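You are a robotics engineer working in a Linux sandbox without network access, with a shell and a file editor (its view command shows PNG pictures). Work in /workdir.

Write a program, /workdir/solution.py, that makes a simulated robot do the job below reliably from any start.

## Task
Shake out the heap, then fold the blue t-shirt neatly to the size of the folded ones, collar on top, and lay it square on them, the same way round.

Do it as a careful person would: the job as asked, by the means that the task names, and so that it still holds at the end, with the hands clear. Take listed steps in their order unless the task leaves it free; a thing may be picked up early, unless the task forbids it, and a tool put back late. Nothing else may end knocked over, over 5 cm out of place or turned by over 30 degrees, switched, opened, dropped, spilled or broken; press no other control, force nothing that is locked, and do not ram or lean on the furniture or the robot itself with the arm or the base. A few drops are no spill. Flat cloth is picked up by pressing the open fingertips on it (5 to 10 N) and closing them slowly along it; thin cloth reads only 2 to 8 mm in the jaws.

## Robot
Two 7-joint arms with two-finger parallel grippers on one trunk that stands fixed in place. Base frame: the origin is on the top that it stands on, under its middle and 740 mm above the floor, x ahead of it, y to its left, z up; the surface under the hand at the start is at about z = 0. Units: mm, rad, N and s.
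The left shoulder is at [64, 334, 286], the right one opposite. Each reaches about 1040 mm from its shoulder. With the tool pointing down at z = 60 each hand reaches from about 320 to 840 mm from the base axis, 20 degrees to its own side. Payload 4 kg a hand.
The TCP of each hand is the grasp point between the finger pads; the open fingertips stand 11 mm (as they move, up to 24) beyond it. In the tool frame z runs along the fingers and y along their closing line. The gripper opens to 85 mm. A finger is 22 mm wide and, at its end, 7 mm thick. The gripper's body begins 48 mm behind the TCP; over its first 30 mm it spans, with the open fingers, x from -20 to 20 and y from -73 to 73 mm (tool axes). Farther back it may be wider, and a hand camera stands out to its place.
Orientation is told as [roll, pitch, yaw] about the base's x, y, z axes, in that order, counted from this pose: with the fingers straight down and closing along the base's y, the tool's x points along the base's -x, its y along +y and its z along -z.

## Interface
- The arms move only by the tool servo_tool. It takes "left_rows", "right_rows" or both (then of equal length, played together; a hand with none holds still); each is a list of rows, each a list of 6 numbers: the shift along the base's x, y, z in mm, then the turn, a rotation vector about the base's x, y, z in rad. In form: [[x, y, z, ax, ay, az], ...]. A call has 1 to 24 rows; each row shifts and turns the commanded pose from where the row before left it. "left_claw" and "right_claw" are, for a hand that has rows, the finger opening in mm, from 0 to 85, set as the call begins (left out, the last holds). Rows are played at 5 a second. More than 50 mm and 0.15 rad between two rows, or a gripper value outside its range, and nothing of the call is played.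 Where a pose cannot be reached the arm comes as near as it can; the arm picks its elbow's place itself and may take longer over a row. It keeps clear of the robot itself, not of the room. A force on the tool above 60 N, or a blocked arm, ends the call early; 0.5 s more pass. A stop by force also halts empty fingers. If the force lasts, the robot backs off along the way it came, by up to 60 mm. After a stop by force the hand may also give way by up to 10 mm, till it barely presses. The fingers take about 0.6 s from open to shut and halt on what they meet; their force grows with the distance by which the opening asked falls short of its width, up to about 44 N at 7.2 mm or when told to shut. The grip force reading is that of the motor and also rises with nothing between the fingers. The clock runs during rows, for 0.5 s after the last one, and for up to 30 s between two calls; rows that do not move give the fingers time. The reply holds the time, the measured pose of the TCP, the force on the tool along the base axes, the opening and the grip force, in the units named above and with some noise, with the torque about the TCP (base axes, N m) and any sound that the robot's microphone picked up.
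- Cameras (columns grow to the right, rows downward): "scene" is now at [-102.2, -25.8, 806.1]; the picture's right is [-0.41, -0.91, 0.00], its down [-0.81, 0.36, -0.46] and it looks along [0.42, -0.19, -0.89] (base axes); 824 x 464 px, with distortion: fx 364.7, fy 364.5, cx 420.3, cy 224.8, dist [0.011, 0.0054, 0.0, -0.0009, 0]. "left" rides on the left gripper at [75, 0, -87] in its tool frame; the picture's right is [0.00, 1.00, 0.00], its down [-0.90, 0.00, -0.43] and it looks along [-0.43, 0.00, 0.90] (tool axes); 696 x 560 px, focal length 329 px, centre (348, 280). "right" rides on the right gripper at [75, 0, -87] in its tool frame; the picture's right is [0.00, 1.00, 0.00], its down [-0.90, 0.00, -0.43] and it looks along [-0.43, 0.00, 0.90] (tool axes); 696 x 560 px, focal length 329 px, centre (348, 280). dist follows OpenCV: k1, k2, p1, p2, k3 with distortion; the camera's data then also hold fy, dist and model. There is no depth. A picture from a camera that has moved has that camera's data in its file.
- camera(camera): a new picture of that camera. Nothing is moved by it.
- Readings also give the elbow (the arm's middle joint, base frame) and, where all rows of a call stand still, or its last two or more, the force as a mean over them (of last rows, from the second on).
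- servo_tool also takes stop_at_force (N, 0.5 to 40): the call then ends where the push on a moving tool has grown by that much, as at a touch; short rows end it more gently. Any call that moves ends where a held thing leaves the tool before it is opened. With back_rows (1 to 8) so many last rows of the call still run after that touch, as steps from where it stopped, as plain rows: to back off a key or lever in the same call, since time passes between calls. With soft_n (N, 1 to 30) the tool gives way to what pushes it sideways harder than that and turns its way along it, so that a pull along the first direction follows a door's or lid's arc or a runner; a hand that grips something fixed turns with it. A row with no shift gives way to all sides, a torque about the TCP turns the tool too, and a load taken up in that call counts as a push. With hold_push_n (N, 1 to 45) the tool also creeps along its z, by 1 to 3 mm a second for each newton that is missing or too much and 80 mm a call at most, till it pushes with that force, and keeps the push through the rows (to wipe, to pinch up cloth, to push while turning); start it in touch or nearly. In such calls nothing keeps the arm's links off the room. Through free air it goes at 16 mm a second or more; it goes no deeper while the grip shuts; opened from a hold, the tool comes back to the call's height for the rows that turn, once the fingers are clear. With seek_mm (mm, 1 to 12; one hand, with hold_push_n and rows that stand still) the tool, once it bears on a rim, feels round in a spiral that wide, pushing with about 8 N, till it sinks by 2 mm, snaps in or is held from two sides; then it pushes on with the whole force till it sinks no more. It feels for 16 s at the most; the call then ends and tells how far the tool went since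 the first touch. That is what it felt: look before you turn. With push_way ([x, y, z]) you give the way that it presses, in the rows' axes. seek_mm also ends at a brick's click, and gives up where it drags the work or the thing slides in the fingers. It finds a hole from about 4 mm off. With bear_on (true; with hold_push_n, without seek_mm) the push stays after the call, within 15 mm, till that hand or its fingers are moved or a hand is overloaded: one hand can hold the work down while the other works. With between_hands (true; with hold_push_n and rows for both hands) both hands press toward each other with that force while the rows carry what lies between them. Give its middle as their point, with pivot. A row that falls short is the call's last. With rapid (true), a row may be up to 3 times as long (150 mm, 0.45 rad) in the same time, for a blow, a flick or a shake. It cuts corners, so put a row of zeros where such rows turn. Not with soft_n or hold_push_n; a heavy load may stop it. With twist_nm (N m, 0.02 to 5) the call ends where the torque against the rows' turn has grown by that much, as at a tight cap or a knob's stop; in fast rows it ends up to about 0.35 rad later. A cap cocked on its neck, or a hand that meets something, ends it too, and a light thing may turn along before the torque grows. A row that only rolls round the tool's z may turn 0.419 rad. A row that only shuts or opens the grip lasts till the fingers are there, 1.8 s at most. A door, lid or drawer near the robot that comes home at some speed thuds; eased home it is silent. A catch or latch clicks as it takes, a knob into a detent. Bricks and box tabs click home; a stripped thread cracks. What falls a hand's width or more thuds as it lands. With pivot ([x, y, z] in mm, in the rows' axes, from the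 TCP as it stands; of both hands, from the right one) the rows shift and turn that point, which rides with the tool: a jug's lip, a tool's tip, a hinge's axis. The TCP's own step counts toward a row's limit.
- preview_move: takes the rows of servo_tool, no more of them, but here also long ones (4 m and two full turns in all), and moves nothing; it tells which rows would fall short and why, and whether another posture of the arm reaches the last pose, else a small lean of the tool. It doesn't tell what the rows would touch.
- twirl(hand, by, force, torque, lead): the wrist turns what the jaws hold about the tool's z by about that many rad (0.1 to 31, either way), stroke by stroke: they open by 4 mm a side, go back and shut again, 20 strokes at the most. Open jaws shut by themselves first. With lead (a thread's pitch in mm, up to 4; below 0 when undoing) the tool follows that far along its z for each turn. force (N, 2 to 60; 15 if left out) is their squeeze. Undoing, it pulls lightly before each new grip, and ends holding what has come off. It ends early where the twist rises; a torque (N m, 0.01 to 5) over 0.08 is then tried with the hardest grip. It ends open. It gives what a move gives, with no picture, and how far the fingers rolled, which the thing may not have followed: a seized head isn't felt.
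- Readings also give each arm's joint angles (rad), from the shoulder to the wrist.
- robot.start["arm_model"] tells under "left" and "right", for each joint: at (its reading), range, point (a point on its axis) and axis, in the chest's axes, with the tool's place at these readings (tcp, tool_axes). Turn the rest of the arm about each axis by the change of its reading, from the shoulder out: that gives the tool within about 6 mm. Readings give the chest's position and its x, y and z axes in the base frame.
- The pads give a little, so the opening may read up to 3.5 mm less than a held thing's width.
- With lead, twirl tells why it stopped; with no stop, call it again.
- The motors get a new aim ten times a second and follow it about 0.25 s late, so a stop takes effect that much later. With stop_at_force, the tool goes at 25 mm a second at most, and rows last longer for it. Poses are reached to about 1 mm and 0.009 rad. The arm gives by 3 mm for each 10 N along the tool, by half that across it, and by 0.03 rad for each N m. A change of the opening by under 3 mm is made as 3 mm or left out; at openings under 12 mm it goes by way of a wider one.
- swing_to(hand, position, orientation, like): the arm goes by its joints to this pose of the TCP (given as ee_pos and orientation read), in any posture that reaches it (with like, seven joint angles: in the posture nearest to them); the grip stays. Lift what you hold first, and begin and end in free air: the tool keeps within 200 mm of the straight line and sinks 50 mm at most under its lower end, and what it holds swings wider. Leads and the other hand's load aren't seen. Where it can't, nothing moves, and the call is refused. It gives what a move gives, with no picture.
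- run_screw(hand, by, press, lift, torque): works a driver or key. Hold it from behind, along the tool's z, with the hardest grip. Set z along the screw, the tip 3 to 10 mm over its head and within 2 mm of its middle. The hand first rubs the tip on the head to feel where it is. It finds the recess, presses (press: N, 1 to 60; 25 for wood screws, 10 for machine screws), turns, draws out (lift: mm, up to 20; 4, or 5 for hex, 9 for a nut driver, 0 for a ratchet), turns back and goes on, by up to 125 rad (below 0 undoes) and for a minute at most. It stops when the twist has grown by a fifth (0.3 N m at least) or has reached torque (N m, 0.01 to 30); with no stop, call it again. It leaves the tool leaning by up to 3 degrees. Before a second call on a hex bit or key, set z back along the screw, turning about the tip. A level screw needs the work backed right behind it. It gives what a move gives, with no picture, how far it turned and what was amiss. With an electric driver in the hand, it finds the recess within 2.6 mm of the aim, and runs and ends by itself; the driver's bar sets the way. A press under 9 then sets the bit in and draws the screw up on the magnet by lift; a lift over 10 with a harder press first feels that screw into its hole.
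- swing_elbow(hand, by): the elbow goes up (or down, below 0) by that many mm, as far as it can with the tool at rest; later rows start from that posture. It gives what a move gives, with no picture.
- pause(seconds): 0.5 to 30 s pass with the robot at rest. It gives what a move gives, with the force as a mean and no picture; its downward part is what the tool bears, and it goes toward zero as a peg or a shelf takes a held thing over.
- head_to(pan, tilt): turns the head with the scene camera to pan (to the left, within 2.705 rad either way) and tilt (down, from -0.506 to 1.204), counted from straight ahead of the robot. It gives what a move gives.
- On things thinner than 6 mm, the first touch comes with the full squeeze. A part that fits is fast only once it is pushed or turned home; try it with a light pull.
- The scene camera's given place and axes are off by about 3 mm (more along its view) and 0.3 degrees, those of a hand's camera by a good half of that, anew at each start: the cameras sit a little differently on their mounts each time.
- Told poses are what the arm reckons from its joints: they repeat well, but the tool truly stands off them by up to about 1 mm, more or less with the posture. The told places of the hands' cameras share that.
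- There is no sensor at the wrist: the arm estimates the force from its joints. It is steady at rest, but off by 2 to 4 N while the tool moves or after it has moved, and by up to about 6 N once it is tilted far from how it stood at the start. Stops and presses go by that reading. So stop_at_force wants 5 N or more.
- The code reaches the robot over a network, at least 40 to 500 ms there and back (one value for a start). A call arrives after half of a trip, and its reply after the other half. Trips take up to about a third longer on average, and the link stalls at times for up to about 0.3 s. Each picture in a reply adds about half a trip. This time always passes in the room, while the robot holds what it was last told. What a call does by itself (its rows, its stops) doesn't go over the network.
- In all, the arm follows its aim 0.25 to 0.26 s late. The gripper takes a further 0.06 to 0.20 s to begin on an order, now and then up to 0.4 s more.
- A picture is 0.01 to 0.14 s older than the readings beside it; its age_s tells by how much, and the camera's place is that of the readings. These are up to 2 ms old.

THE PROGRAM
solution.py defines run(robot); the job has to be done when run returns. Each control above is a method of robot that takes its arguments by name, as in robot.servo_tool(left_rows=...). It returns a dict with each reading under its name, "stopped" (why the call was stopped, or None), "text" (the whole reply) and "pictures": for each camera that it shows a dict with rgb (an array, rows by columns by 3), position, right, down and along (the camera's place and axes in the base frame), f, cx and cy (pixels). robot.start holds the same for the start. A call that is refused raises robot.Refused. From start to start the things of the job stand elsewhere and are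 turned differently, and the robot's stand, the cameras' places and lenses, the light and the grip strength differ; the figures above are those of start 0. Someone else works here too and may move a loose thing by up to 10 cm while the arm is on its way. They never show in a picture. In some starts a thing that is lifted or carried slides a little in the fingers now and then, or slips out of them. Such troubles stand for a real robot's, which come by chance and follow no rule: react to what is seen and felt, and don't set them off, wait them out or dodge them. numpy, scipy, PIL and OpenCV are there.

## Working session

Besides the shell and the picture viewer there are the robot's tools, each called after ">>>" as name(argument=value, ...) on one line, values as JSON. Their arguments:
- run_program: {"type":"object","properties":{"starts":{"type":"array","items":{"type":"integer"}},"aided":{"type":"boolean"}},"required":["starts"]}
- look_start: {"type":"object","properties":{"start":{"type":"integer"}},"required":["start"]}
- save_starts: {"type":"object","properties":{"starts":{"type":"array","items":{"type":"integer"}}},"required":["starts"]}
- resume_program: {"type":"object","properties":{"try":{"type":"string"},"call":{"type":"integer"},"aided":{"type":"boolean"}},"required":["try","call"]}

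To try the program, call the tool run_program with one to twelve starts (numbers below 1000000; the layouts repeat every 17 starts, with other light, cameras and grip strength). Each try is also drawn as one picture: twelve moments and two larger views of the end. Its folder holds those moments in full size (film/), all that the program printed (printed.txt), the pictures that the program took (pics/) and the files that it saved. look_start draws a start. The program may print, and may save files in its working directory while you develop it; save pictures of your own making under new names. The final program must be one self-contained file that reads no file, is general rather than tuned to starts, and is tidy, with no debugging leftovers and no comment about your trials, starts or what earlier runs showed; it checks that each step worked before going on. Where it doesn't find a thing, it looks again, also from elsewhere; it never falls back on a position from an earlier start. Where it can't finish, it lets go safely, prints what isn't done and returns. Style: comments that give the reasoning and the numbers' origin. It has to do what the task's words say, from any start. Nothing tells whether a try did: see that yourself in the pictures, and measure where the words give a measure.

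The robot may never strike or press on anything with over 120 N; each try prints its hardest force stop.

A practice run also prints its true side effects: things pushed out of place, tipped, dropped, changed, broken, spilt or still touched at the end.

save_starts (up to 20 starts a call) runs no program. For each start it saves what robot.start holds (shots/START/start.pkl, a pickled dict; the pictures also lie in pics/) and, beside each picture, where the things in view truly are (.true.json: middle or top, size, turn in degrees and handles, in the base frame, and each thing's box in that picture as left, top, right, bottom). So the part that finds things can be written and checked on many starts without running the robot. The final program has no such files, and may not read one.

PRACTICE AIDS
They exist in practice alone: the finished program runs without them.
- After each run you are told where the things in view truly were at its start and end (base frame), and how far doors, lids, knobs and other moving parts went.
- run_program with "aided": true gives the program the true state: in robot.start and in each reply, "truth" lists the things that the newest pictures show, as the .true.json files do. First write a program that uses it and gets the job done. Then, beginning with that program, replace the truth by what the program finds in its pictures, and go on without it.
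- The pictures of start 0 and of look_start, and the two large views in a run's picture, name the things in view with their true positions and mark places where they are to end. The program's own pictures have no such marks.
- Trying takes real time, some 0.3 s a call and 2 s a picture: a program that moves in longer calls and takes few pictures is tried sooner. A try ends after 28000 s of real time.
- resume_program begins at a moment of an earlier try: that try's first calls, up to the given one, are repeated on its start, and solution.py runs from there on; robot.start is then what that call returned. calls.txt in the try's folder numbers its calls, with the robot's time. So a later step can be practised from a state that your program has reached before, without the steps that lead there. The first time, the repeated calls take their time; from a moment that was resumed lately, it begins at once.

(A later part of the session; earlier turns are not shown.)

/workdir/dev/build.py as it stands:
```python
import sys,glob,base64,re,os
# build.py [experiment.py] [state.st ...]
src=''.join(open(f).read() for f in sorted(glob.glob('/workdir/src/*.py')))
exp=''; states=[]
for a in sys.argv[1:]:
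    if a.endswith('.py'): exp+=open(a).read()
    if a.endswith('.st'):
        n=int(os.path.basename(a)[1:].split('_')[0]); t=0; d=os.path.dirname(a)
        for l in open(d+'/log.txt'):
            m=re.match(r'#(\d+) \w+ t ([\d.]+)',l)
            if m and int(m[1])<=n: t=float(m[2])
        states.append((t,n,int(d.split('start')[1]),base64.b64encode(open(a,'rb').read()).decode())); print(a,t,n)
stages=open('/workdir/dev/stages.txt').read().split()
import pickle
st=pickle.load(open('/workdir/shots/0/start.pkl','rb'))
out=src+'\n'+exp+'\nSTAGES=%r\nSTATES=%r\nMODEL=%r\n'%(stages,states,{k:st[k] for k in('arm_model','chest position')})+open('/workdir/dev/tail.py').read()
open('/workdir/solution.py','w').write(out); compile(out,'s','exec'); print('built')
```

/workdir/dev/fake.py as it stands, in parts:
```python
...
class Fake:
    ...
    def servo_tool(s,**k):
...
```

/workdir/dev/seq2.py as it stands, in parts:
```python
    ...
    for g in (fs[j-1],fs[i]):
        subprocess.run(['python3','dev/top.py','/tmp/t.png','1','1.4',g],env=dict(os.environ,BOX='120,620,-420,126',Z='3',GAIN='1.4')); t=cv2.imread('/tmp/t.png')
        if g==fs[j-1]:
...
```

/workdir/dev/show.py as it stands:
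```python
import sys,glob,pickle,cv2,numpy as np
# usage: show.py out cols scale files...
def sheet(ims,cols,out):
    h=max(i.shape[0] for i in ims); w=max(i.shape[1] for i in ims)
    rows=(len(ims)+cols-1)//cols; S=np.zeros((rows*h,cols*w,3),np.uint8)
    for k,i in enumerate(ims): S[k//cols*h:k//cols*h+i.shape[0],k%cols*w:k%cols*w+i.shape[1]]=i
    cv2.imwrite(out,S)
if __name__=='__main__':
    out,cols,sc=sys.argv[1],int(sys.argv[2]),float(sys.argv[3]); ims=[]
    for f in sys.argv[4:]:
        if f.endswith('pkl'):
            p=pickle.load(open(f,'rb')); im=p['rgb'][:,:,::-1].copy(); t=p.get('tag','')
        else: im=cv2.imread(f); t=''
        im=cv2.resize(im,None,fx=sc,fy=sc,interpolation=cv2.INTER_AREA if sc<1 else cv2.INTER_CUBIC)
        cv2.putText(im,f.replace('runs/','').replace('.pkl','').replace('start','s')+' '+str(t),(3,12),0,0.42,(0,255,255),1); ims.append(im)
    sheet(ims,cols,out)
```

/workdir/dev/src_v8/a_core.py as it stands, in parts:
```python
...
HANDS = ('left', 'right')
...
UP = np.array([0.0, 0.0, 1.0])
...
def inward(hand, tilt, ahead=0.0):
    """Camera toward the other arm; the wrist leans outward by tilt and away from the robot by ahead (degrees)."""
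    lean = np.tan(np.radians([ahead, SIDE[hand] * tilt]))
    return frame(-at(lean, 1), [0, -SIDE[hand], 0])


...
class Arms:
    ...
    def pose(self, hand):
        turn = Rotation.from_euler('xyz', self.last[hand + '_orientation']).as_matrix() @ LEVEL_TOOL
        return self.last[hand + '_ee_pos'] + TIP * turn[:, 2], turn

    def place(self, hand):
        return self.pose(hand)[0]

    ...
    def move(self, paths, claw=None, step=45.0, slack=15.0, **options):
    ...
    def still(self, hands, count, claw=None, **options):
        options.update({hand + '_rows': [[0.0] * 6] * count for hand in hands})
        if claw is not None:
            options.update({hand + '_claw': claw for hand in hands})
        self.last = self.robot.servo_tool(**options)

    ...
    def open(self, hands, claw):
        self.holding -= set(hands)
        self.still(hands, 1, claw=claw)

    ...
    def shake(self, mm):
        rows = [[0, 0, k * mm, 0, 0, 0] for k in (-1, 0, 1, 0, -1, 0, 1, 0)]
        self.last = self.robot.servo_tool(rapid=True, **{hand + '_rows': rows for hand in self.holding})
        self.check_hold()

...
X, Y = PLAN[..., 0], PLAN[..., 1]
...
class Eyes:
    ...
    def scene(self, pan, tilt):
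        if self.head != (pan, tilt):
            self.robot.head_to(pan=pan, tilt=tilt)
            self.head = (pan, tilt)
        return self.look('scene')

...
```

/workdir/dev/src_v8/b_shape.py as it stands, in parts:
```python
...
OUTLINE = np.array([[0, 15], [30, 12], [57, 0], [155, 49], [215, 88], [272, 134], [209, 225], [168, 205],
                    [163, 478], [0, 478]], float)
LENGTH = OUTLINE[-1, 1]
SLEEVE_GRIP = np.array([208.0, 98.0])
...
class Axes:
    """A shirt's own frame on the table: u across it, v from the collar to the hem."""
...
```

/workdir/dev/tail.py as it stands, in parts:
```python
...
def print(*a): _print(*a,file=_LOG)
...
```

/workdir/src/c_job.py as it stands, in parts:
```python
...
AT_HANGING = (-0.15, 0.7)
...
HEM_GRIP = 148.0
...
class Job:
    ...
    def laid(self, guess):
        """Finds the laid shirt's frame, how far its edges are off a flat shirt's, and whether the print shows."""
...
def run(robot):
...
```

View /tmp/a.png

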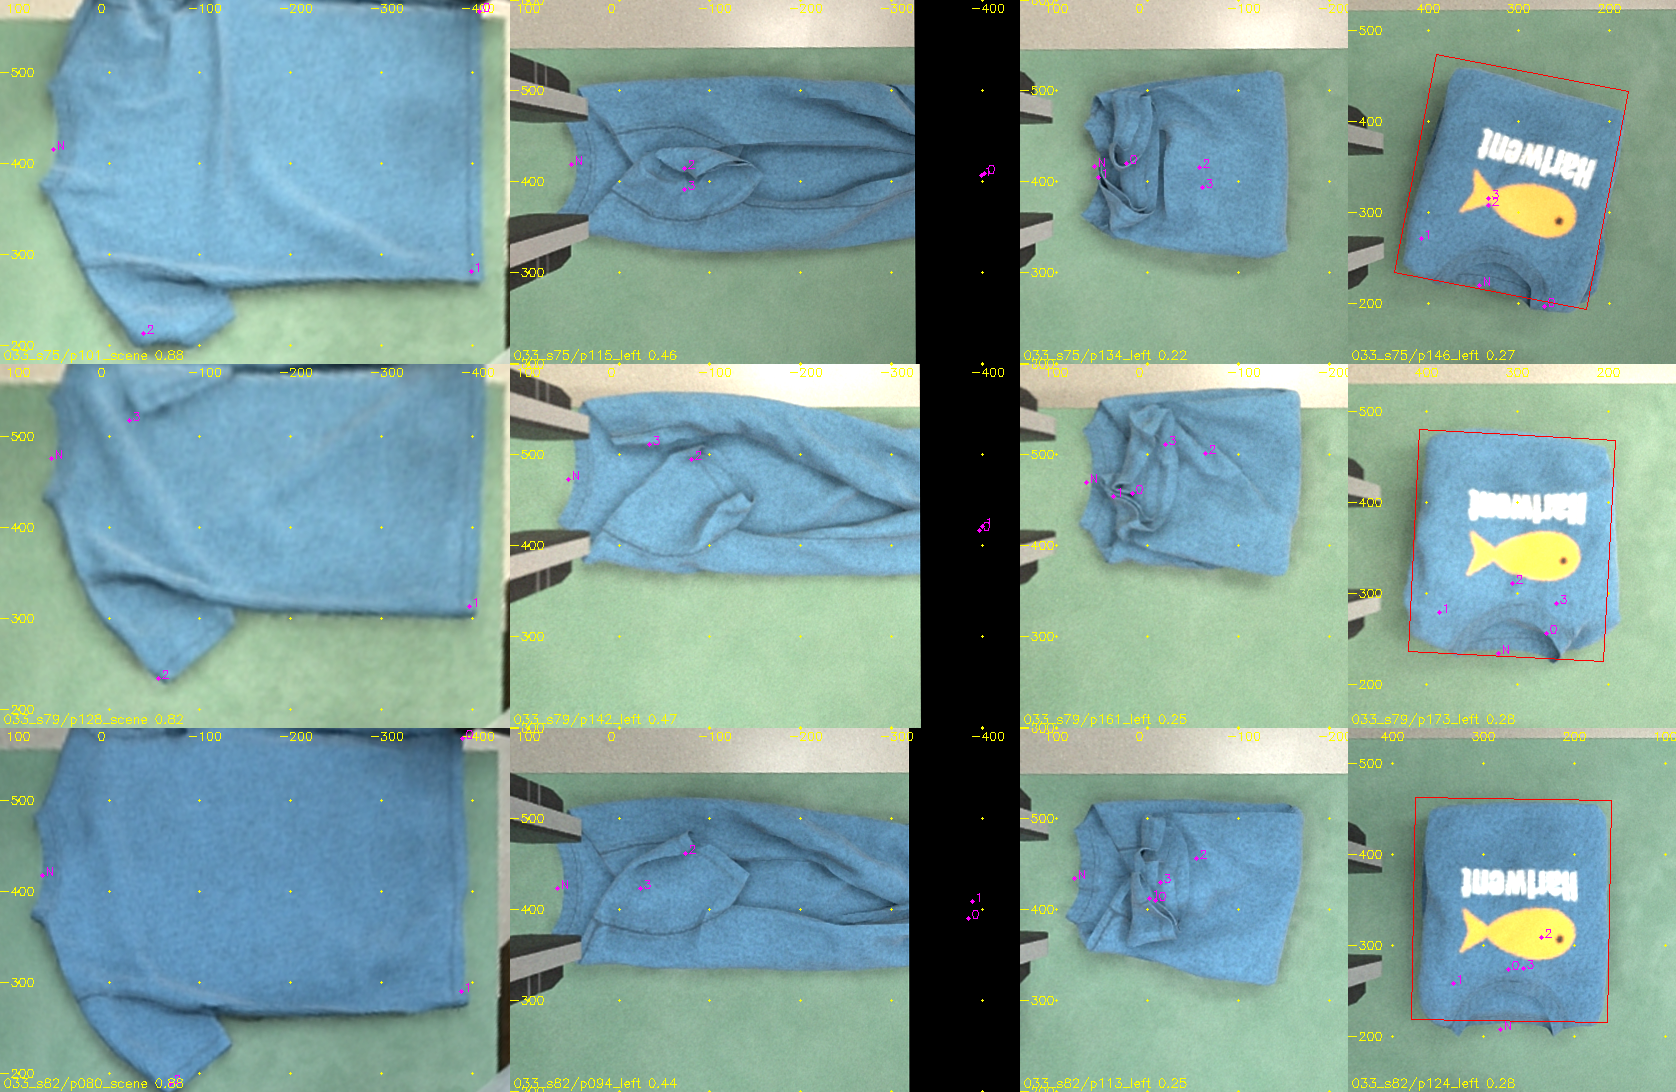

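View /workdir/runs/033_start82/film.png

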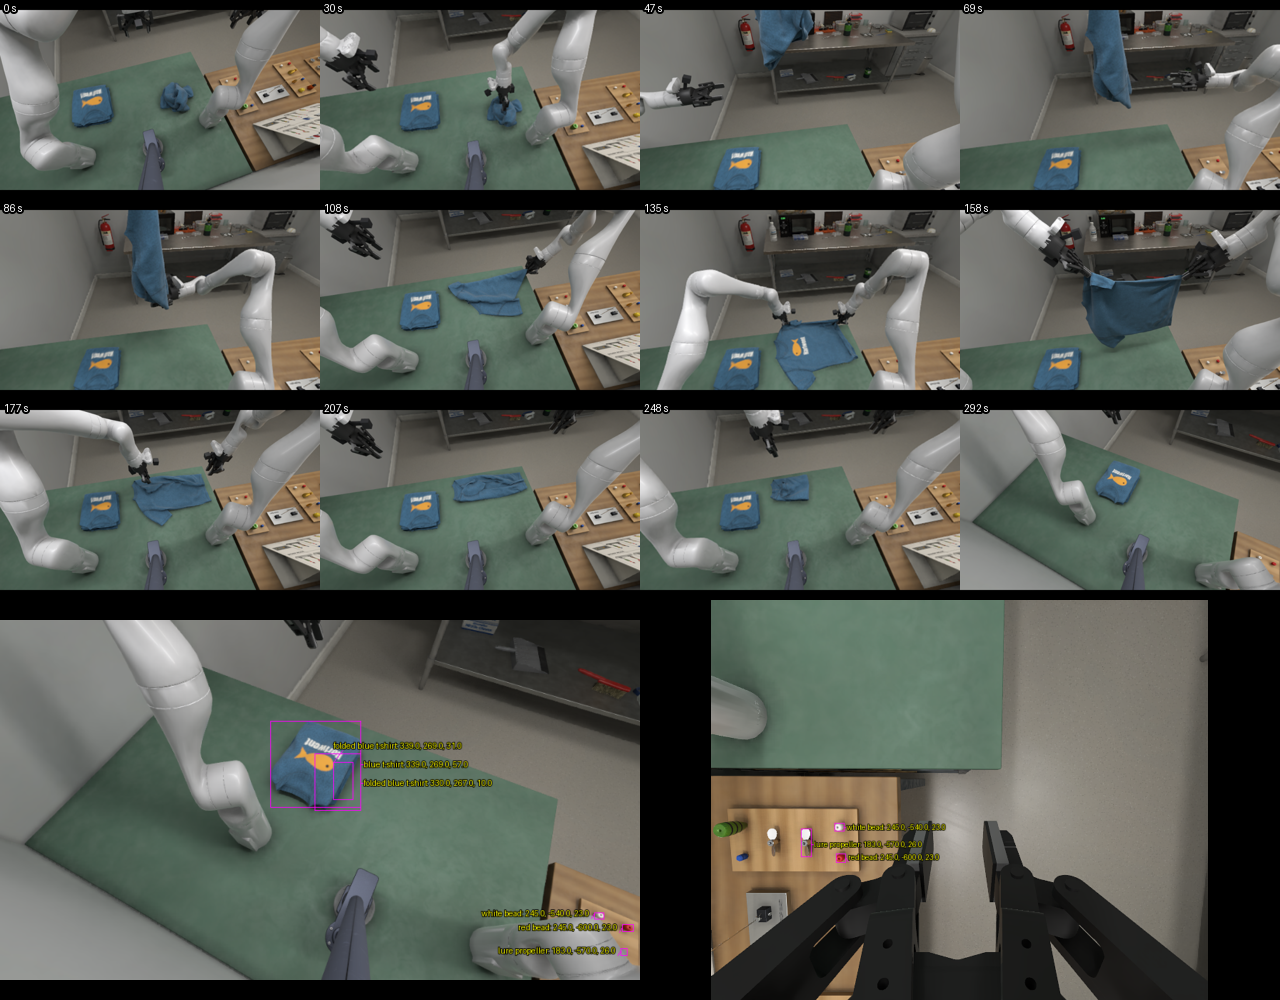

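```bash
cd /workdir && awk '/^==/{print} /^#[0-9]+ /{ if ($4!="None") {printf "   %s %s dt %.1f real %d %s\n",$1,$2,$4-t,$6-r,$NF; t=$4} else printf "   %s %s real %d\n",$1,$2,$6-r; r=$6}' runs/033_start82/log.txt | awk '/^==/{printf "\n%s: ",$2} /^   /{ if ($2=="camera") printf "cam(%d) ",$4; else printf "%s %s[%s](%d) ",substr($2,1,5),$4,$7,$6}'; echo
```

```text
survey: swing 4.6[0](4) swing 13.6[0](18) head_ 1.3[0](2) cam(2) cam(1) cam(2) 
measure_pile: servo 2.6[2](1) cam(1) servo 1.8[3](1) cam(1) 
pick_up: cam(2) servo 3.5[8](3) servo 2.6[5](18) servo 5.8[1](56) servo 1.7[5](19) servo 4.0[15](37) servo 3.5[8](30) 
take_lowest: head_ 1.5[0](10) cam(4) servo 2.1[4](13) cam(4) servo 2.0[4](18) cam(3) cam(5) servo 2.4[3](12) cam(2) servo 2.9[6](19) servo 5.7[1](42) 
hand_over: servo 2.2[7](26) servo 1.5[1](24) servo 1.2[2](11) servo 2.9[6](24) servo 4.4[8](42) 
take_lowest: cam(3) servo 3.0[5](27) cam(4) servo 2.7[4](25) cam(4) cam(6) servo 3.5[4](22) cam(3) servo 2.7[7](25) servo 3.3[1](26) 
lay_diagonal: servo 3.2[12](36) servo 2.4[8](20) servo 5.3[18](48) servo 1.8[1](18) servo 1.5[4](14) swing 3.0[0](27) 
take_sleeve: head_ 1.5[0](11) cam(2) servo 5.2[19](40) servo 1.3[3](14) servo 2.2[3](20) servo 1.4[3](15) 
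hold_side: servo 4.6[15](46) servo 2.5[8](25) head_ 1.5[0](11) cam(4) 
lay_side: servo 6.8[24](79) servo 1.5[3](20) head_ 1.5[0](16) cam(4) 
turn_over: servo 2.5[5](26) servo 1.6[1](16) servo 2.3[4](13) 
take_near_side: cam(1) servo 3.6[11](8) servo 1.3[3](12) servo 1.8[3](19) 
hold_side: servo 4.0[16](44) servo 2.5[8](22) head_ 1.5[0](8) cam(3) 
lay_side: servo 6.8[24](65) servo 1.6[4](14) head_ 1.4[0](12) cam(4) 
pull_straight: servo 1.7[1](17) cam(4) 
fold_side: servo 4.5[12](54) servo 1.4[1](15) servo 1.7[4](12) 
take_near_side: cam(2) servo 3.1[9](7) servo 1.4[3](12) servo 6.2[3](86) 
fold_side: servo 3.6[13](46) servo 1.5[1](19) servo 1.6[4](12) 
fold_half: swing 3.7[0](4) swing 1.9[0](3) servo 2.8[9](4) cam(1) swing 4.6[0](5) cam(2) servo 5.5[21](8) servo 1.4[3](11) servo 6.2[3](57) servo 3.5[14](38) servo 1.8[1](26) servo 1.6[4](17) 
take_folded: swing 4.0[0](4) swing 3.9[0](2) cam(2) servo 3.8[8](2) cam(1) 
measure_pile: servo 3.6[8](2) cam(1) servo 2.6[3](1) cam(1) servo 3.7[8](3) cam(1) servo 4.6[16](17) servo 1.4[3](24) servo 1.7[3](50) 
stack: servo 6.5[24](113) servo 3.6[14](67) servo 3.0[1](41) servo 2.3[4](11) swing 8.1[0](5) swing 4.9[0](3) 
check_stack: servo 1.8[4](3) cam(1) swing 3.2[0](2) head_ 1.7[0](1) cam(2) 
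```

```bash
cd /workdir && ls runs/029_start62/*.st | head -20; sed -n 66,80p runs/029_start62/calls.txt | cut -c1-100; cat dev/x7.py | head -40; cat dev/xlib.py | head -40
```

```text
runs/029_start62/s000_survey.st
runs/029_start62/s006_measure_pile.st
runs/029_start62/s010_pick_up.st
runs/029_start62/s017_take_lowest.st
runs/029_start62/s028_hand_over.st
runs/029_start62/s033_take_lowest.st
runs/029_start62/s043_lay_diagonal.st
runs/029_start62/s049_take_sleeve.st
runs/029_start62/s055_hold_side.st
runs/029_start62/s060_lay_side.st
runs/029_start62/s064_turn_over.st
runs/029_start62/s067_take_near_side.st
runs/029_start62/s071_hold_side.st
runs/029_start62/s076_lay_side.st
runs/029_start62/s080_turn_over.st
runs/029_start62/s083_take_near_side.st
runs/029_start62/s087_hold_side.st
runs/029_start62/s092_lay_side.st
runs/029_start62/s096_turn_over.st
runs/029_start62/s099_take_near_side.st
66 144.0 s servo_tool
67 145.9 s servo_tool
68 146.2 s camera
69 149.6 s servo_tool
70 151.1 s servo_tool
71 157.4 s servo_tool
72 161.4 s servo_tool
73 163.0 s head_to
74 163.5 s camera
75 166.2 s servo_tool
76 166.6 s camera
77 172.7 s servo_tool
78 174.7 s servo_tool
79 176.3 s head_to
80 176.9 s camera
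def experiment(job):
    job.survey()
    for _ in range(2):
        stacked=False
        try:
            axes = job.open_out()
            job.fold_side(axes, 1)
            job.take_near_side(axes, True)
            job.fold_side(axes, -1)
            axes = job.fold_half(axes)
            job.take_folded(axes)
            job.stack(axes); stacked=True
            job.eyes.scene(0.45,1.1)
            job.check_stack()
            print('The shirt lies folded on the pile.')
        except (Trouble, job.robot.Refused) as trouble:
            print(f'Starting again: {trouble}.')
            job.put_down()
        if stacked or job.arms.last['time_s']>200: break
    if stacked and job.arms.last['time_s']<345:
        h=job.pick_up(); job.hang_from(h); job.eyes.scene(*AT_TABLE)
def pinch(job,T,op=40,push=6,z0=22,check=True):
    a=job.arms
    a.move({h:[(at(p,90),R),(at(p,z0),R)] for h,(p,R) in T.items()},claw=op)
    a.still(list(T),4,hold_push_n=push)
    a.still(list(T),3,claw=0,hold_push_n=push)
    a.holding|=set(T)
    if check: a.check_hold()
def rz(d): return Rotation.from_rotvec([0,0,np.radians(d)]).as_matrix()
```

```bash
cd /workdir && cat > dev/y1.py <<'E'
def rot(v,d): return Rotation.from_rotvec(np.radians(d)*np.array(v,float)).as_matrix()
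def see(job,name):
    job.eyes.scene(*AT_HANGING); t=job.robot.truth; L=job.arms.place('left'); R=job.arms.place('right')
    C=np.array(t['own_corners']); hem=C[:2][np.argsort(C[:2,2])]; sl=C[2:][np.argsort(C[2:,2])]
    print('SEE %-12s'%name,'N',(np.array(t['neck'])-L).round(),'hemlow',(hem[0]-R).round(),'tiplow',(sl[0]-L).round(),'tiptop',(sl[1]-L).round(),job.arms.last['left_ft_force'],job.arms.last['right_ft_force'])
def held(job,span=372,rise=49,turn=np.eye(3),tilt=40,dx=0):
    job.arms.move({'left':[([400+dx,span-335,500+rise],turn@inward('left',tilt))],'right':[([400,-335,500],inward('right',40))]})
def experiment(job,*a):
    arms=job.arms
    arms.move({h:[([400,arms.place(h)[1],330+49*(h=='left')],inward(h,30))] for h in HANDS})
    held(job); see(job,'lifted'); arms.shake(60); see(job,'base')
    held(job,turn=rot(UP,45)); arms.shake(60); see(job,'yaw+45')
    held(job,turn=rot(UP,-45)); arms.shake(60); see(job,'yaw-45')
    held(job); arms.shake(60); see(job,'base')
    held(job,span=390); arms.shake(60); see(job,'wide')
    held(job,rise=20); arms.shake(60); see(job,'low')
    held(job,span=345); arms.shake(60); see(job,'slack')
    held(job,tilt=0); arms.shake(60); see(job,'tilt0')
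    held(job,turn=rot([0,1,0],50)); arms.shake(60); see(job,'pitch+50')
    held(job)
    rows=[[k*70,0,0,0,0,0] for k in(-1,0,1,1,0,-1,0)]
    arms.last=job.robot.servo_tool(rapid=True,left_rows=rows,right_rows=rows); arms.still(HANDS,5); see(job,'xshake')
E
python3 dev/build.py dev/y1.py runs/029_start62/s071_hold_side.st
```

```text
runs/029_start62/s071_hold_side.st 157.4 71
built
```

>>> resume_program(try="029_start62", call=71, aided=true)

```text
start 62: the program ran to its end; ended at 221 s after 34 calls; force stops 0; side effects: shop tee is still touched; picture: runs/034_start62/film.png
truly, at the start (base frame, mm): blue t-shirt middle [254.0, -202.0, 36.0], its own corners (two of the hem, then the upper outer ends) [[176.0, -198.0, 2.0], [256.0, -176.0, 5.0], [256.0, -300.0, 1.0], [193.0, -130.0, 2.0]], the middle of its top edge [340.0, -255.0, 5.0], 17% lying open; white bead middle [245.0, -540.0, 23.0], turned 90.0 degrees; red bead middle [245.0, -600.0, 23.0], turned 90.0 degrees
truly, at the end (base frame, mm): blue t-shirt middle [402.0, -102.0, 333.0], its own corners (two of the hem, then the upper outer ends) [[399.0, -348.0, 488.0], [407.0, -348.0, 176.0], [418.0, -7.0, 75.0], [394.0, 43.0, 524.0]], the middle of its top edge [440.0, 58.0, 316.0], 10% lying open
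calls 105 t 219.8 real 991
```

```bash
cd /workdir; grep "^SEE\|Trace\|Error" runs/034_start62/log.txt; cat > dev/hv.py <<'E'
import sys,glob,pickle,cv2,numpy as np
d=glob.glob('runs/'+sys.argv[1]+'*')[0]; names=[l.split()[1] for l in open(d+'/log.txt') if l.startswith('SEE')]
ims=[]
for f in sorted(glob.glob(d+'/p*_scene.pkl')):
    p=pickle.load(open(f,'rb'))
    if p['along'][2]<-0.75: continue
    im=cv2.cvtColor(p['rgb'],cv2.COLOR_RGB2BGR)[120:350,310:570]
    im=np.clip(im*(90/np.median(im)),0,255).astype(np.uint8); im=cv2.resize(im,(364,322),interpolation=cv2.INTER_CUBIC)
    cv2.putText(im,names[len(ims)] if len(ims)<len(names) else '',(2,14),0,0.6,(0,255,255),1); ims.append(im)
ims+=[np.zeros_like(im)]*(-len(ims)%5)
cv2.imwrite('/tmp/a.png',np.vstack([np.hstack(ims[i:i+5]) for i in range(0,len(ims),5)]))
E
python3 dev/hv.py 034
```

```text
SEE lifted       N [  45.   22. -233.] hemlow [   5.  -11. -317.] tiplow [  19.  -47. -471.] tiptop [-10.   8. -23.] [-1.8, -0.3, -1.1] [-1.6, -1.5, 2.3]
SEE base         N [  47.   21. -233.] hemlow [   4.  -10. -318.] tiplow [  17.  -47. -473.] tiptop [-10.   8. -23.] [-2.6, 0.4, -1.7] [-2.3, -0.9, 2.4]
SEE yaw+45       N [  12.   56. -231.] hemlow [   1.   -9. -319.] tiplow [  33.  -40. -477.] tiptop [ -6.  -1. -26.] [-1.1, 0.8, -2.9] [-1.8, -0.9, 3.0]
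SEE yaw-45       N [  52.   -9. -231.] hemlow [   2.   -9. -319.] tiplow [   3.  -55. -475.] tiptop [ -1.   7. -26.] [-4.4, -2.2, -1.9] [-2.4, -0.1, 1.1]
SEE base         N [  49.   19. -232.] hemlow [   6.  -12. -319.] tiplow [  12.  -51. -477.] tiptop [ -7.   5. -25.] [-3.2, -0.8, -2.4] [-2.3, -1.2, 1.1]
SEE wide         N [  31.   16. -236.] hemlow [  -6.    2. -319.] tiplow [  17.  -74. -473.] tiptop [ -7.   5. -26.] [-3.9, 1.3, -1.3] [-2.2, -0.8, 2.6]
SEE low          N [  45.   16. -235.] hemlow [  13.  -37. -316.] tiplow [  21.  -81. -472.] tiptop [ -8.   5. -25.] [-3.9, 0.6, -2.7] [-1.5, -1.3, 2.2]
SEE slack        N [  54.   15. -232.] hemlow [  22.  -24. -317.] tiplow [   5.  -37. -475.] tiptop [ -9.   6. -25.] [-3.9, -0.2, -2.5] [-2.4, -1.7, 2.6]
SEE tilt0        N [  46.   48. -228.] hemlow [  16.  -17. -319.] tiplow [  27.  -49. -478.] tiptop [ -4.  16. -21.] [-0.5, 0.6, -3.1] [-2.7, -1.6, 1.9]
SEE pitch+50     N [   6.   43. -235.] hemlow [   3.  -12. -320.] tiplow [  21.  -44. -479.] tiptop [-19.  -1. -16.] [-4.6, -1.4, -0.1] [-2.1, -1.3, 2.0]
SEE xshake       N [  52.   23. -231.] hemlow [   8.  -13. -319.] tiplow [  39.  -47. -473.] tiptop [ -6.   6. -25.] [-2.5, -1.4, -0.8] [-1.9, -1.3, 2.3]
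```

View /tmp/a.png

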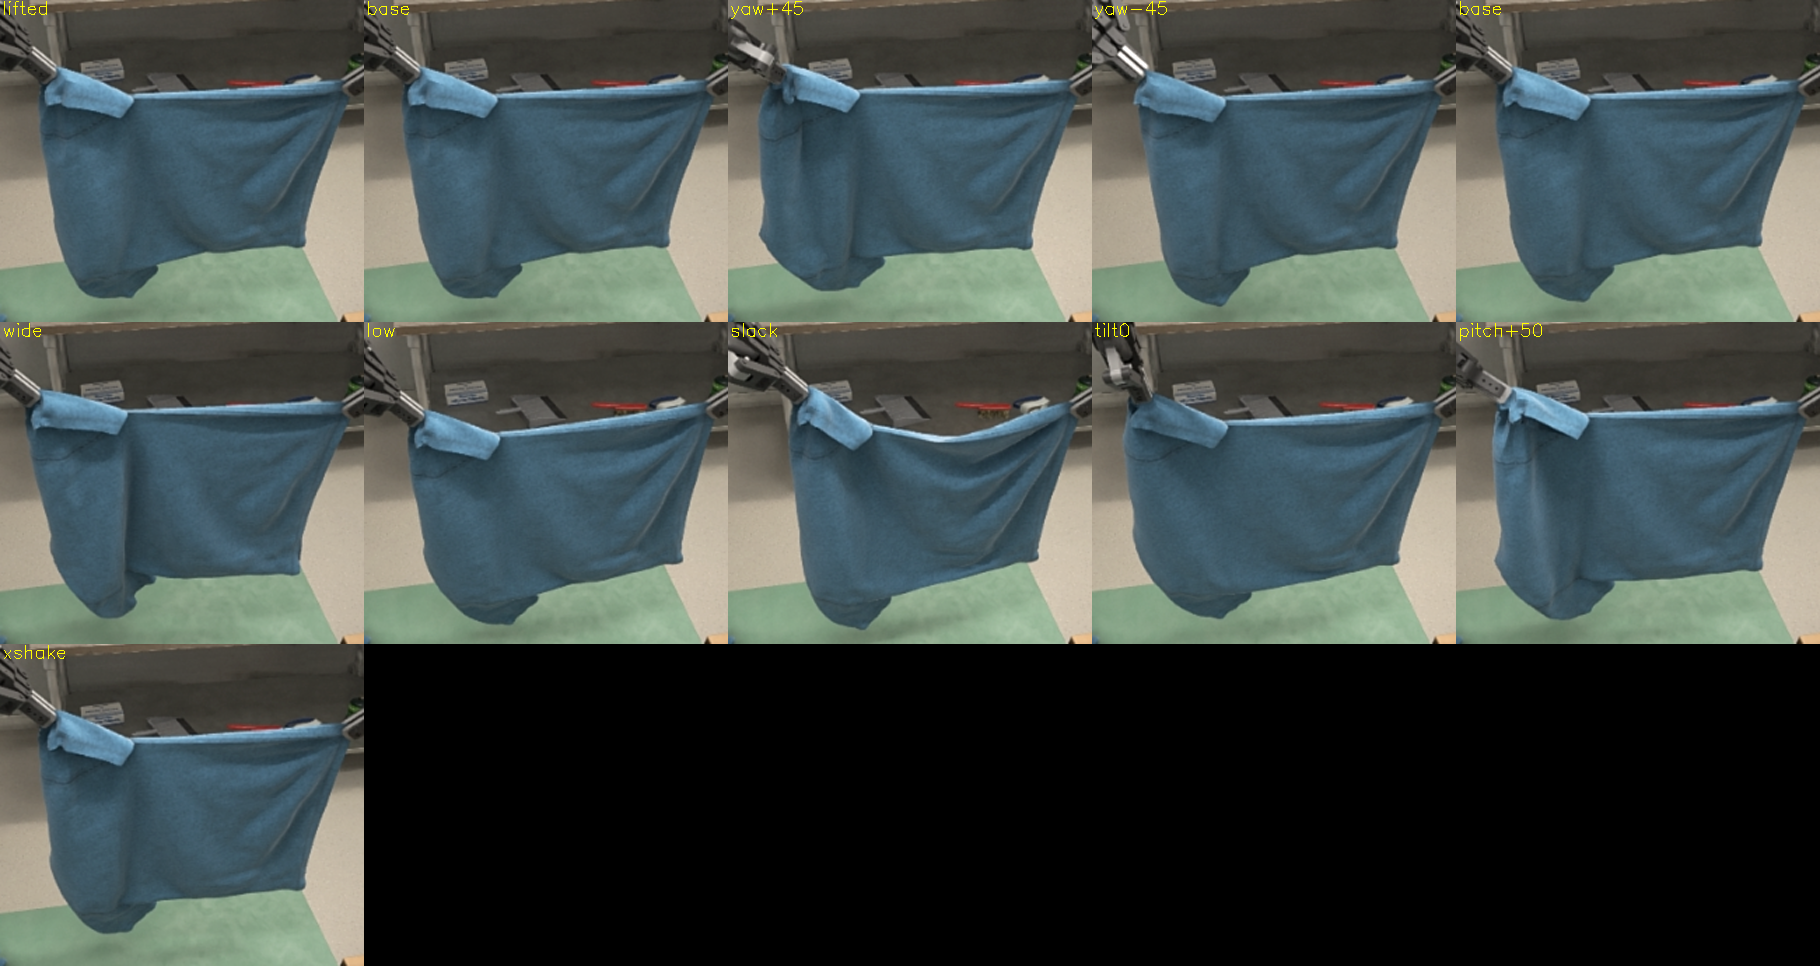

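```bash
cd /workdir && cat > dev/ylib.py <<'E'
def rot(v,d): return Rotation.from_rotvec(np.radians(d)*np.array(v,float)).as_matrix()
def see(job,name):
    job.eyes.scene(*AT_HANGING); t=job.robot.truth; L=job.arms.place('left'); R=job.arms.place('right')
    C=np.array(t['own_corners']); hem=C[:2][np.argsort(C[:2,2])]; sl=C[2:][np.argsort(C[2:,2])]
    print('SEE %-12s'%name,'N',(np.array(t['neck'])-L).round(),'hemlow',(hem[0]-R).round(),'tiplow',(sl[0]-L).round(),'fingers',job.arms.pose('left')[1][:,2].round(2)*100)
def held(job,span=372,rise=49,yaw=0,tilt=40,z=500):
    job.arms.move({h:[([400,job.arms.place(h)[1],330+49*(h=='left')],inward(h,30))] for h in HANDS})
    job.arms.move({'left':[([400,span-335,z+rise],rot(UP,yaw)@inward('left',tilt))],'right':[([400,-335,z],inward('right',40))]})
def lay(self,span=372,rise=49,yaw=0,less=0):
    collar = min(Y[self.pile].min() - 10, self.right + LENGTH + 45)
    foot = np.clip(self.far - 360, 165, 200)
    stations = [(90, -28), (105, 10), (foot, 40), (foot + 155, 190)]
    nearest, ahead = {'left': 90, 'right': 195}, {'left': 0.04, 'right': 0.075}
    places = {}
    for h in HANDS:
        drop = HEM_GRIP + rise * (h == 'left') + OUTLINE[:, 0].max()
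        places[h] = np.array([(max(x, nearest[h]), collar - SLEEVE_GRIP[1], drop - down)
                              for x, down in stations + [(foot + 245, 300),(foot + drop - 46, drop - 16)]])
    offset = ((places['left'] - places['right']) ** 2).sum(1)
    places['right'][:, 1] -= np.sqrt(span ** 2 + rise ** 2 - offset)
    def turn(h,p):
        k=(h=='left')*(p[2]>100)
        return rot(UP,yaw*k)@inward(h, 15 + p[2] / 20-less*k, ahead[h] * p[2] - 10)
    self.arms.move({h: [(p, turn(h,p)) for p in places[h]] for h in HANDS})
    return self.laid(Axes([foot + 230, collar - 15], 0))
E
cat > dev/y2.py <<'E'
def experiment(job,*a):
    for yaw,less in ((30,0),(0,30),(25,25),(0,0)):
        held(job,yaw=yaw,tilt=40-less); see(job,'y%d_l%d'%(yaw,less)); lay(job,yaw=yaw,less=less)
E
cat > dev/hv.py <<'E'
import sys,glob,pickle,cv2,numpy as np,subprocess,os
d=glob.glob('runs/'+sys.argv[1]+'*')[0]; names=[l.split()[1] for l in open(d+'/log.txt') if l.startswith('SEE')]
ims=[]; tops=[]
for f in sorted(glob.glob(d+'/p*_scene.pkl')):
    p=pickle.load(open(f,'rb'))
    if p['along'][2]<-0.75:
        subprocess.run(['python3','dev/top.py','/tmp/t.png','1','1.4',f],env=dict(os.environ,BOX='120,620,-420,126',Z='3',GAIN='1.4')); tops.append(cv2.resize(cv2.imread('/tmp/t.png'),(364,333))); continue
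    im=cv2.cvtColor(p['rgb'],cv2.COLOR_RGB2BGR)[120:350,310:570]
    im=np.clip(im*(90/np.median(im)),0,255).astype(np.uint8); im=cv2.resize(im,(364,322),interpolation=cv2.INTER_CUBIC)
    cv2.putText(im,names[len(ims)] if len(ims)<len(names) else '',(2,14),0,0.6,(0,255,255),1); ims.append(im)
rows=[]
for L in (ims,tops):
    if L: L+=[np.zeros_like(L[0])]*(-len(L)%5); rows+=[np.hstack(L[i:i+5]) for i in range(0,len(L),5)]
cv2.imwrite('/tmp/a.png',np.vstack(rows))
E
python3 dev/build.py dev/ylib.py dev/y2.py runs/029_start62/s071_hold_side.st
```

```text
runs/029_start62/s071_hold_side.st 157.4 71
built
```

>>> resume_program(try="029_start62", call=71, aided=true)

```text
start 62: the program ran to its end; ended at 168 s after 5 calls; force stops 0; side effects: shop tee is still touched; picture: runs/035_start62/film.png
truly, at the start (base frame, mm): blue t-shirt middle [254.0, -202.0, 36.0], its own corners (two of the hem, then the upper outer ends) [[176.0, -198.0, 2.0], [256.0, -176.0, 5.0], [256.0, -300.0, 1.0], [193.0, -130.0, 2.0]], the middle of its top edge [340.0, -255.0, 5.0], 17% lying open; white bead middle [245.0, -540.0, 23.0], turned 90.0 degrees; red bead middle [245.0, -600.0, 23.0], turned 90.0 degrees
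truly, at the end (base frame, mm): blue t-shirt middle [184.0, -127.0, 291.0], its own corners (two of the hem, then the upper outer ends) [[230.0, -369.0, 453.0], [235.0, -371.0, 132.0], [177.0, -22.0, 30.0], [137.0, 5.0, 486.0]], the middle of its top edge [164.0, 56.0, 274.0], 10% lying open
^^^^^^^^^^^^^^^^^^^^^^^^^^^
  File "solution.py", line 149, in move
    raise Trouble(f'a move was stopped: {self.last["stopped"]}')
<run_path>.Trouble: a move was stopped: stopped in row 9 (left hand): the arm was blocked (upper arm on something outside); the commanded pose is now the measured one

calls 76 t 168.1 real 107
```

```bash
cd /workdir; d=$(ls -d runs/* | tail -1); echo $d; grep "^SEE\|Trace\|Error\|^laid\|Trouble" $d/log.txt; python3 dev/hv.py ${d#runs/}
```

```text
runs/035_start62
SEE y30_l0       N [  35.   44. -233.] hemlow [   1.   -9. -318.] tiplow [  25.  -43. -474.] fingers [ 32. -56. -76.]
Traceback (most recent call last):
<run_path>.Trouble: a move was stopped: stopped in row 9 (left hand): the arm was blocked (upper arm on something outside); the commanded pose is now the measured one
```

View /tmp/a.png

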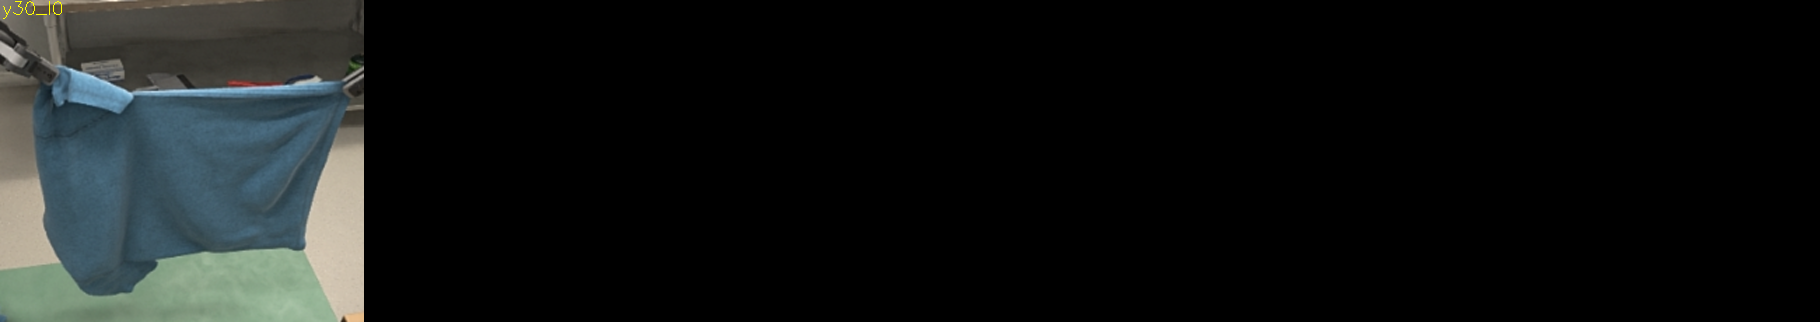

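```bash
cd /workdir && tail -22 runs/035_start62/log.txt | cut -c1-200 | head -12; ls runs/035_start62/film; cat dev/kin.py | head -60; cat dev/dry.py
```

```text
      truth [[398.0, -347.0, 487.0], [400.0, -344.0, 178.0], [425.0, -7.0, 76.0], [389.0, 38.0, 525.0]] [435.0, 80.0, 317.0] 0.11 560.0
SEE y30_l0       N [  35.   44. -233.] hemlow [   1.   -9. -318.] tiplow [  25.  -43. -474.] fingers [ 32. -56. -76.]
#76 servo_tool t 168.1 real 107 {} 24 STOP stopped in row 9 (left hand): the arm was blocked (upper arm on something outside); the commanded pose is now the measured one
      l [146.3, 19.2, 525.7] F [-1.1, 1.9, -1.5] op 2.4 40.9 [-0.4, -0.7, -0.4, 1.7, -0.9, 1.7, 0.7]
      r [230.4, -358.5, 478.6] F [-1.7, -0.3, 0.7] op 2.9 40.2 [-1.0, -0.4, -0.2, 1.6, -0.3, 1.9, 2.1]
      >> the left upper arm leant on something, up to 34 N
      >> stops so far: 1
      >> stopped in row 9 (left hand): the arm was blocked (upper arm on something outside); the commanded pose is now the measured one
Traceback (most recent call last):
  File "solution.py", line 1071, in run
    experiment(job,*[Axes(*x[1:]) if isinstance(x,tuple) and x[0]=='AXES' else x for x in st.get('args',())])
    ~~~~~~~~~~^^^^^^^^^^^^^^^^^^^^^^^^^^^^^^^^^^^^^^^^^^^^^^^^^^^^^^^^^^^^^^^^^^^^^^^^^^^^^^^^^^^^^^^^^^^^^^^
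00_151s.png
01_151s.png
02_161s.png
03_161s.png
04_161s.png
05_161s.png
06_165s.png
07_165s.png
08_165s.png
09_165s.png
10_168s.png
11_168s.png
import numpy as np, pickle
from scipy.spatial.transform import Rotation as Rot
R0=np.diag([-1.,1.,-1.])
def rpy(r=0,p=0,y=0): return Rot.from_euler('xyz',[r,p,y]).as_matrix()@R0
def rod(a,t):
    K=np.array([[0,-a[2],a[1]],[a[2],0,-a[0]],[-a[1],a[0],0]])
    return np.eye(3)+np.sin(t)*K+(1-np.cos(t))*K@K
class Arm:
    def __init__(s,start,h):
        m=start['arm_model'][h]; c=np.array(start['chest position'])
        s.at=np.array(m['at']); s.rng=np.array(m['range']); s.P=np.array(m['point'])+c
        s.A=np.array(m['axis']); s.A/=np.linalg.norm(s.A,axis=1)[:,None]
        s.tcp=np.array(m['tcp'])+c; s.R=np.array(m['tool_axes']).T
    def fk(s,q):
        R=np.eye(3); t=np.zeros(3); P=[];A=[]
        for i in range(7):
            P.append(R@s.P[i]+t); A.append(R@s.A[i])
            r=rod(s.A[i],q[i]-s.at[i]); t=t+R@(s.P[i]-r@s.P[i]); R=R@r
        return R@s.tcp+t,R@s.R,np.array(P),np.array(A)
def unit(v): v=np.array(v,float); return v/np.linalg.norm(v)
def frame(z,x):
    z=unit(z); x=np.array(x,float); x=unit(x-z*(x@z)); return np.stack([x,np.cross(z,x),z],1)
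def ik(a,p,R,q,it=60):
    q=np.array(q,float)
    for _ in range(it):
        t,r,P,A=a.fk(q)
        e=np.r_[(p-t)/300,Rot.from_matrix(R@r.T).as_rotvec()]
        if np.linalg.norm(e)<1e-4: break
        J=np.vstack([np.cross(A,t-P).T/300,A.T])
        d=J.T@np.linalg.solve(J@J.T+1e-3*np.eye(6),e)
        d*=min(1,0.3/np.abs(d).max())
        q=np.clip(q+d,a.rng[:,0],a.rng[:,1])
    return q,np.linalg.norm(e)
def sols(a,p,R,n=60,seed=0):
    rg=np.random.default_rng(seed); out=[]
    for _ in range(n):
        q,e=ik(a,np.array(p,float),R,rg.uniform(a.rng[:,0],a.rng[:,1])*0.8)
        if e<1e-3: out.append((q,a.fk(q)[2][3]))
    return out
exec(open('dev/fake.py').read())
import sys
d=glob.glob('runs/'+(sys.argv[1] if len(sys.argv)>1 else '027_start40')+'*')[0]
files=[(f,pic(f)['tag'],f.split('_')[-1][:-4]) for f in sorted(glob.glob(d+'/p*.pkl'))]
r=Fake(int(d.split('start')[1])%17); r.verbose=len(sys.argv)>2; stage=['']; pos=[0]; lastpic={}
def wrap(name):
    f=getattr(Job,name)
    def g(self,*a,**k):
        stage.append(name)
        if r.verbose: print('==',name)
        try: return f(self,*a,**k)
        finally: stage.pop()
    setattr(Job,name,g)
for n in open('dev/stages.txt').read().split():
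    if hasattr(Job,n): wrap(n)
def cam(camera):
    if stage[-1]=="check_stack" and camera=="scene": return {"pictures":{camera:pic(lastpic[("fold_half","scene")])}}
    key=(stage[-1],camera)
    nxt=[i for i in range(pos[0],len(files)) if files[i][1:]==key]
    if nxt and (nxt[0]==pos[0] or key not in lastpic or lastpic.get('last')!=key): pos[0]=nxt[0]+1; lastpic[key]=files[nxt[0]][0]
    lastpic['last']=key
    return {'pictures':{camera:pic(lastpic[key])}}
r.camera=cam
run(r); print(r.t)
```

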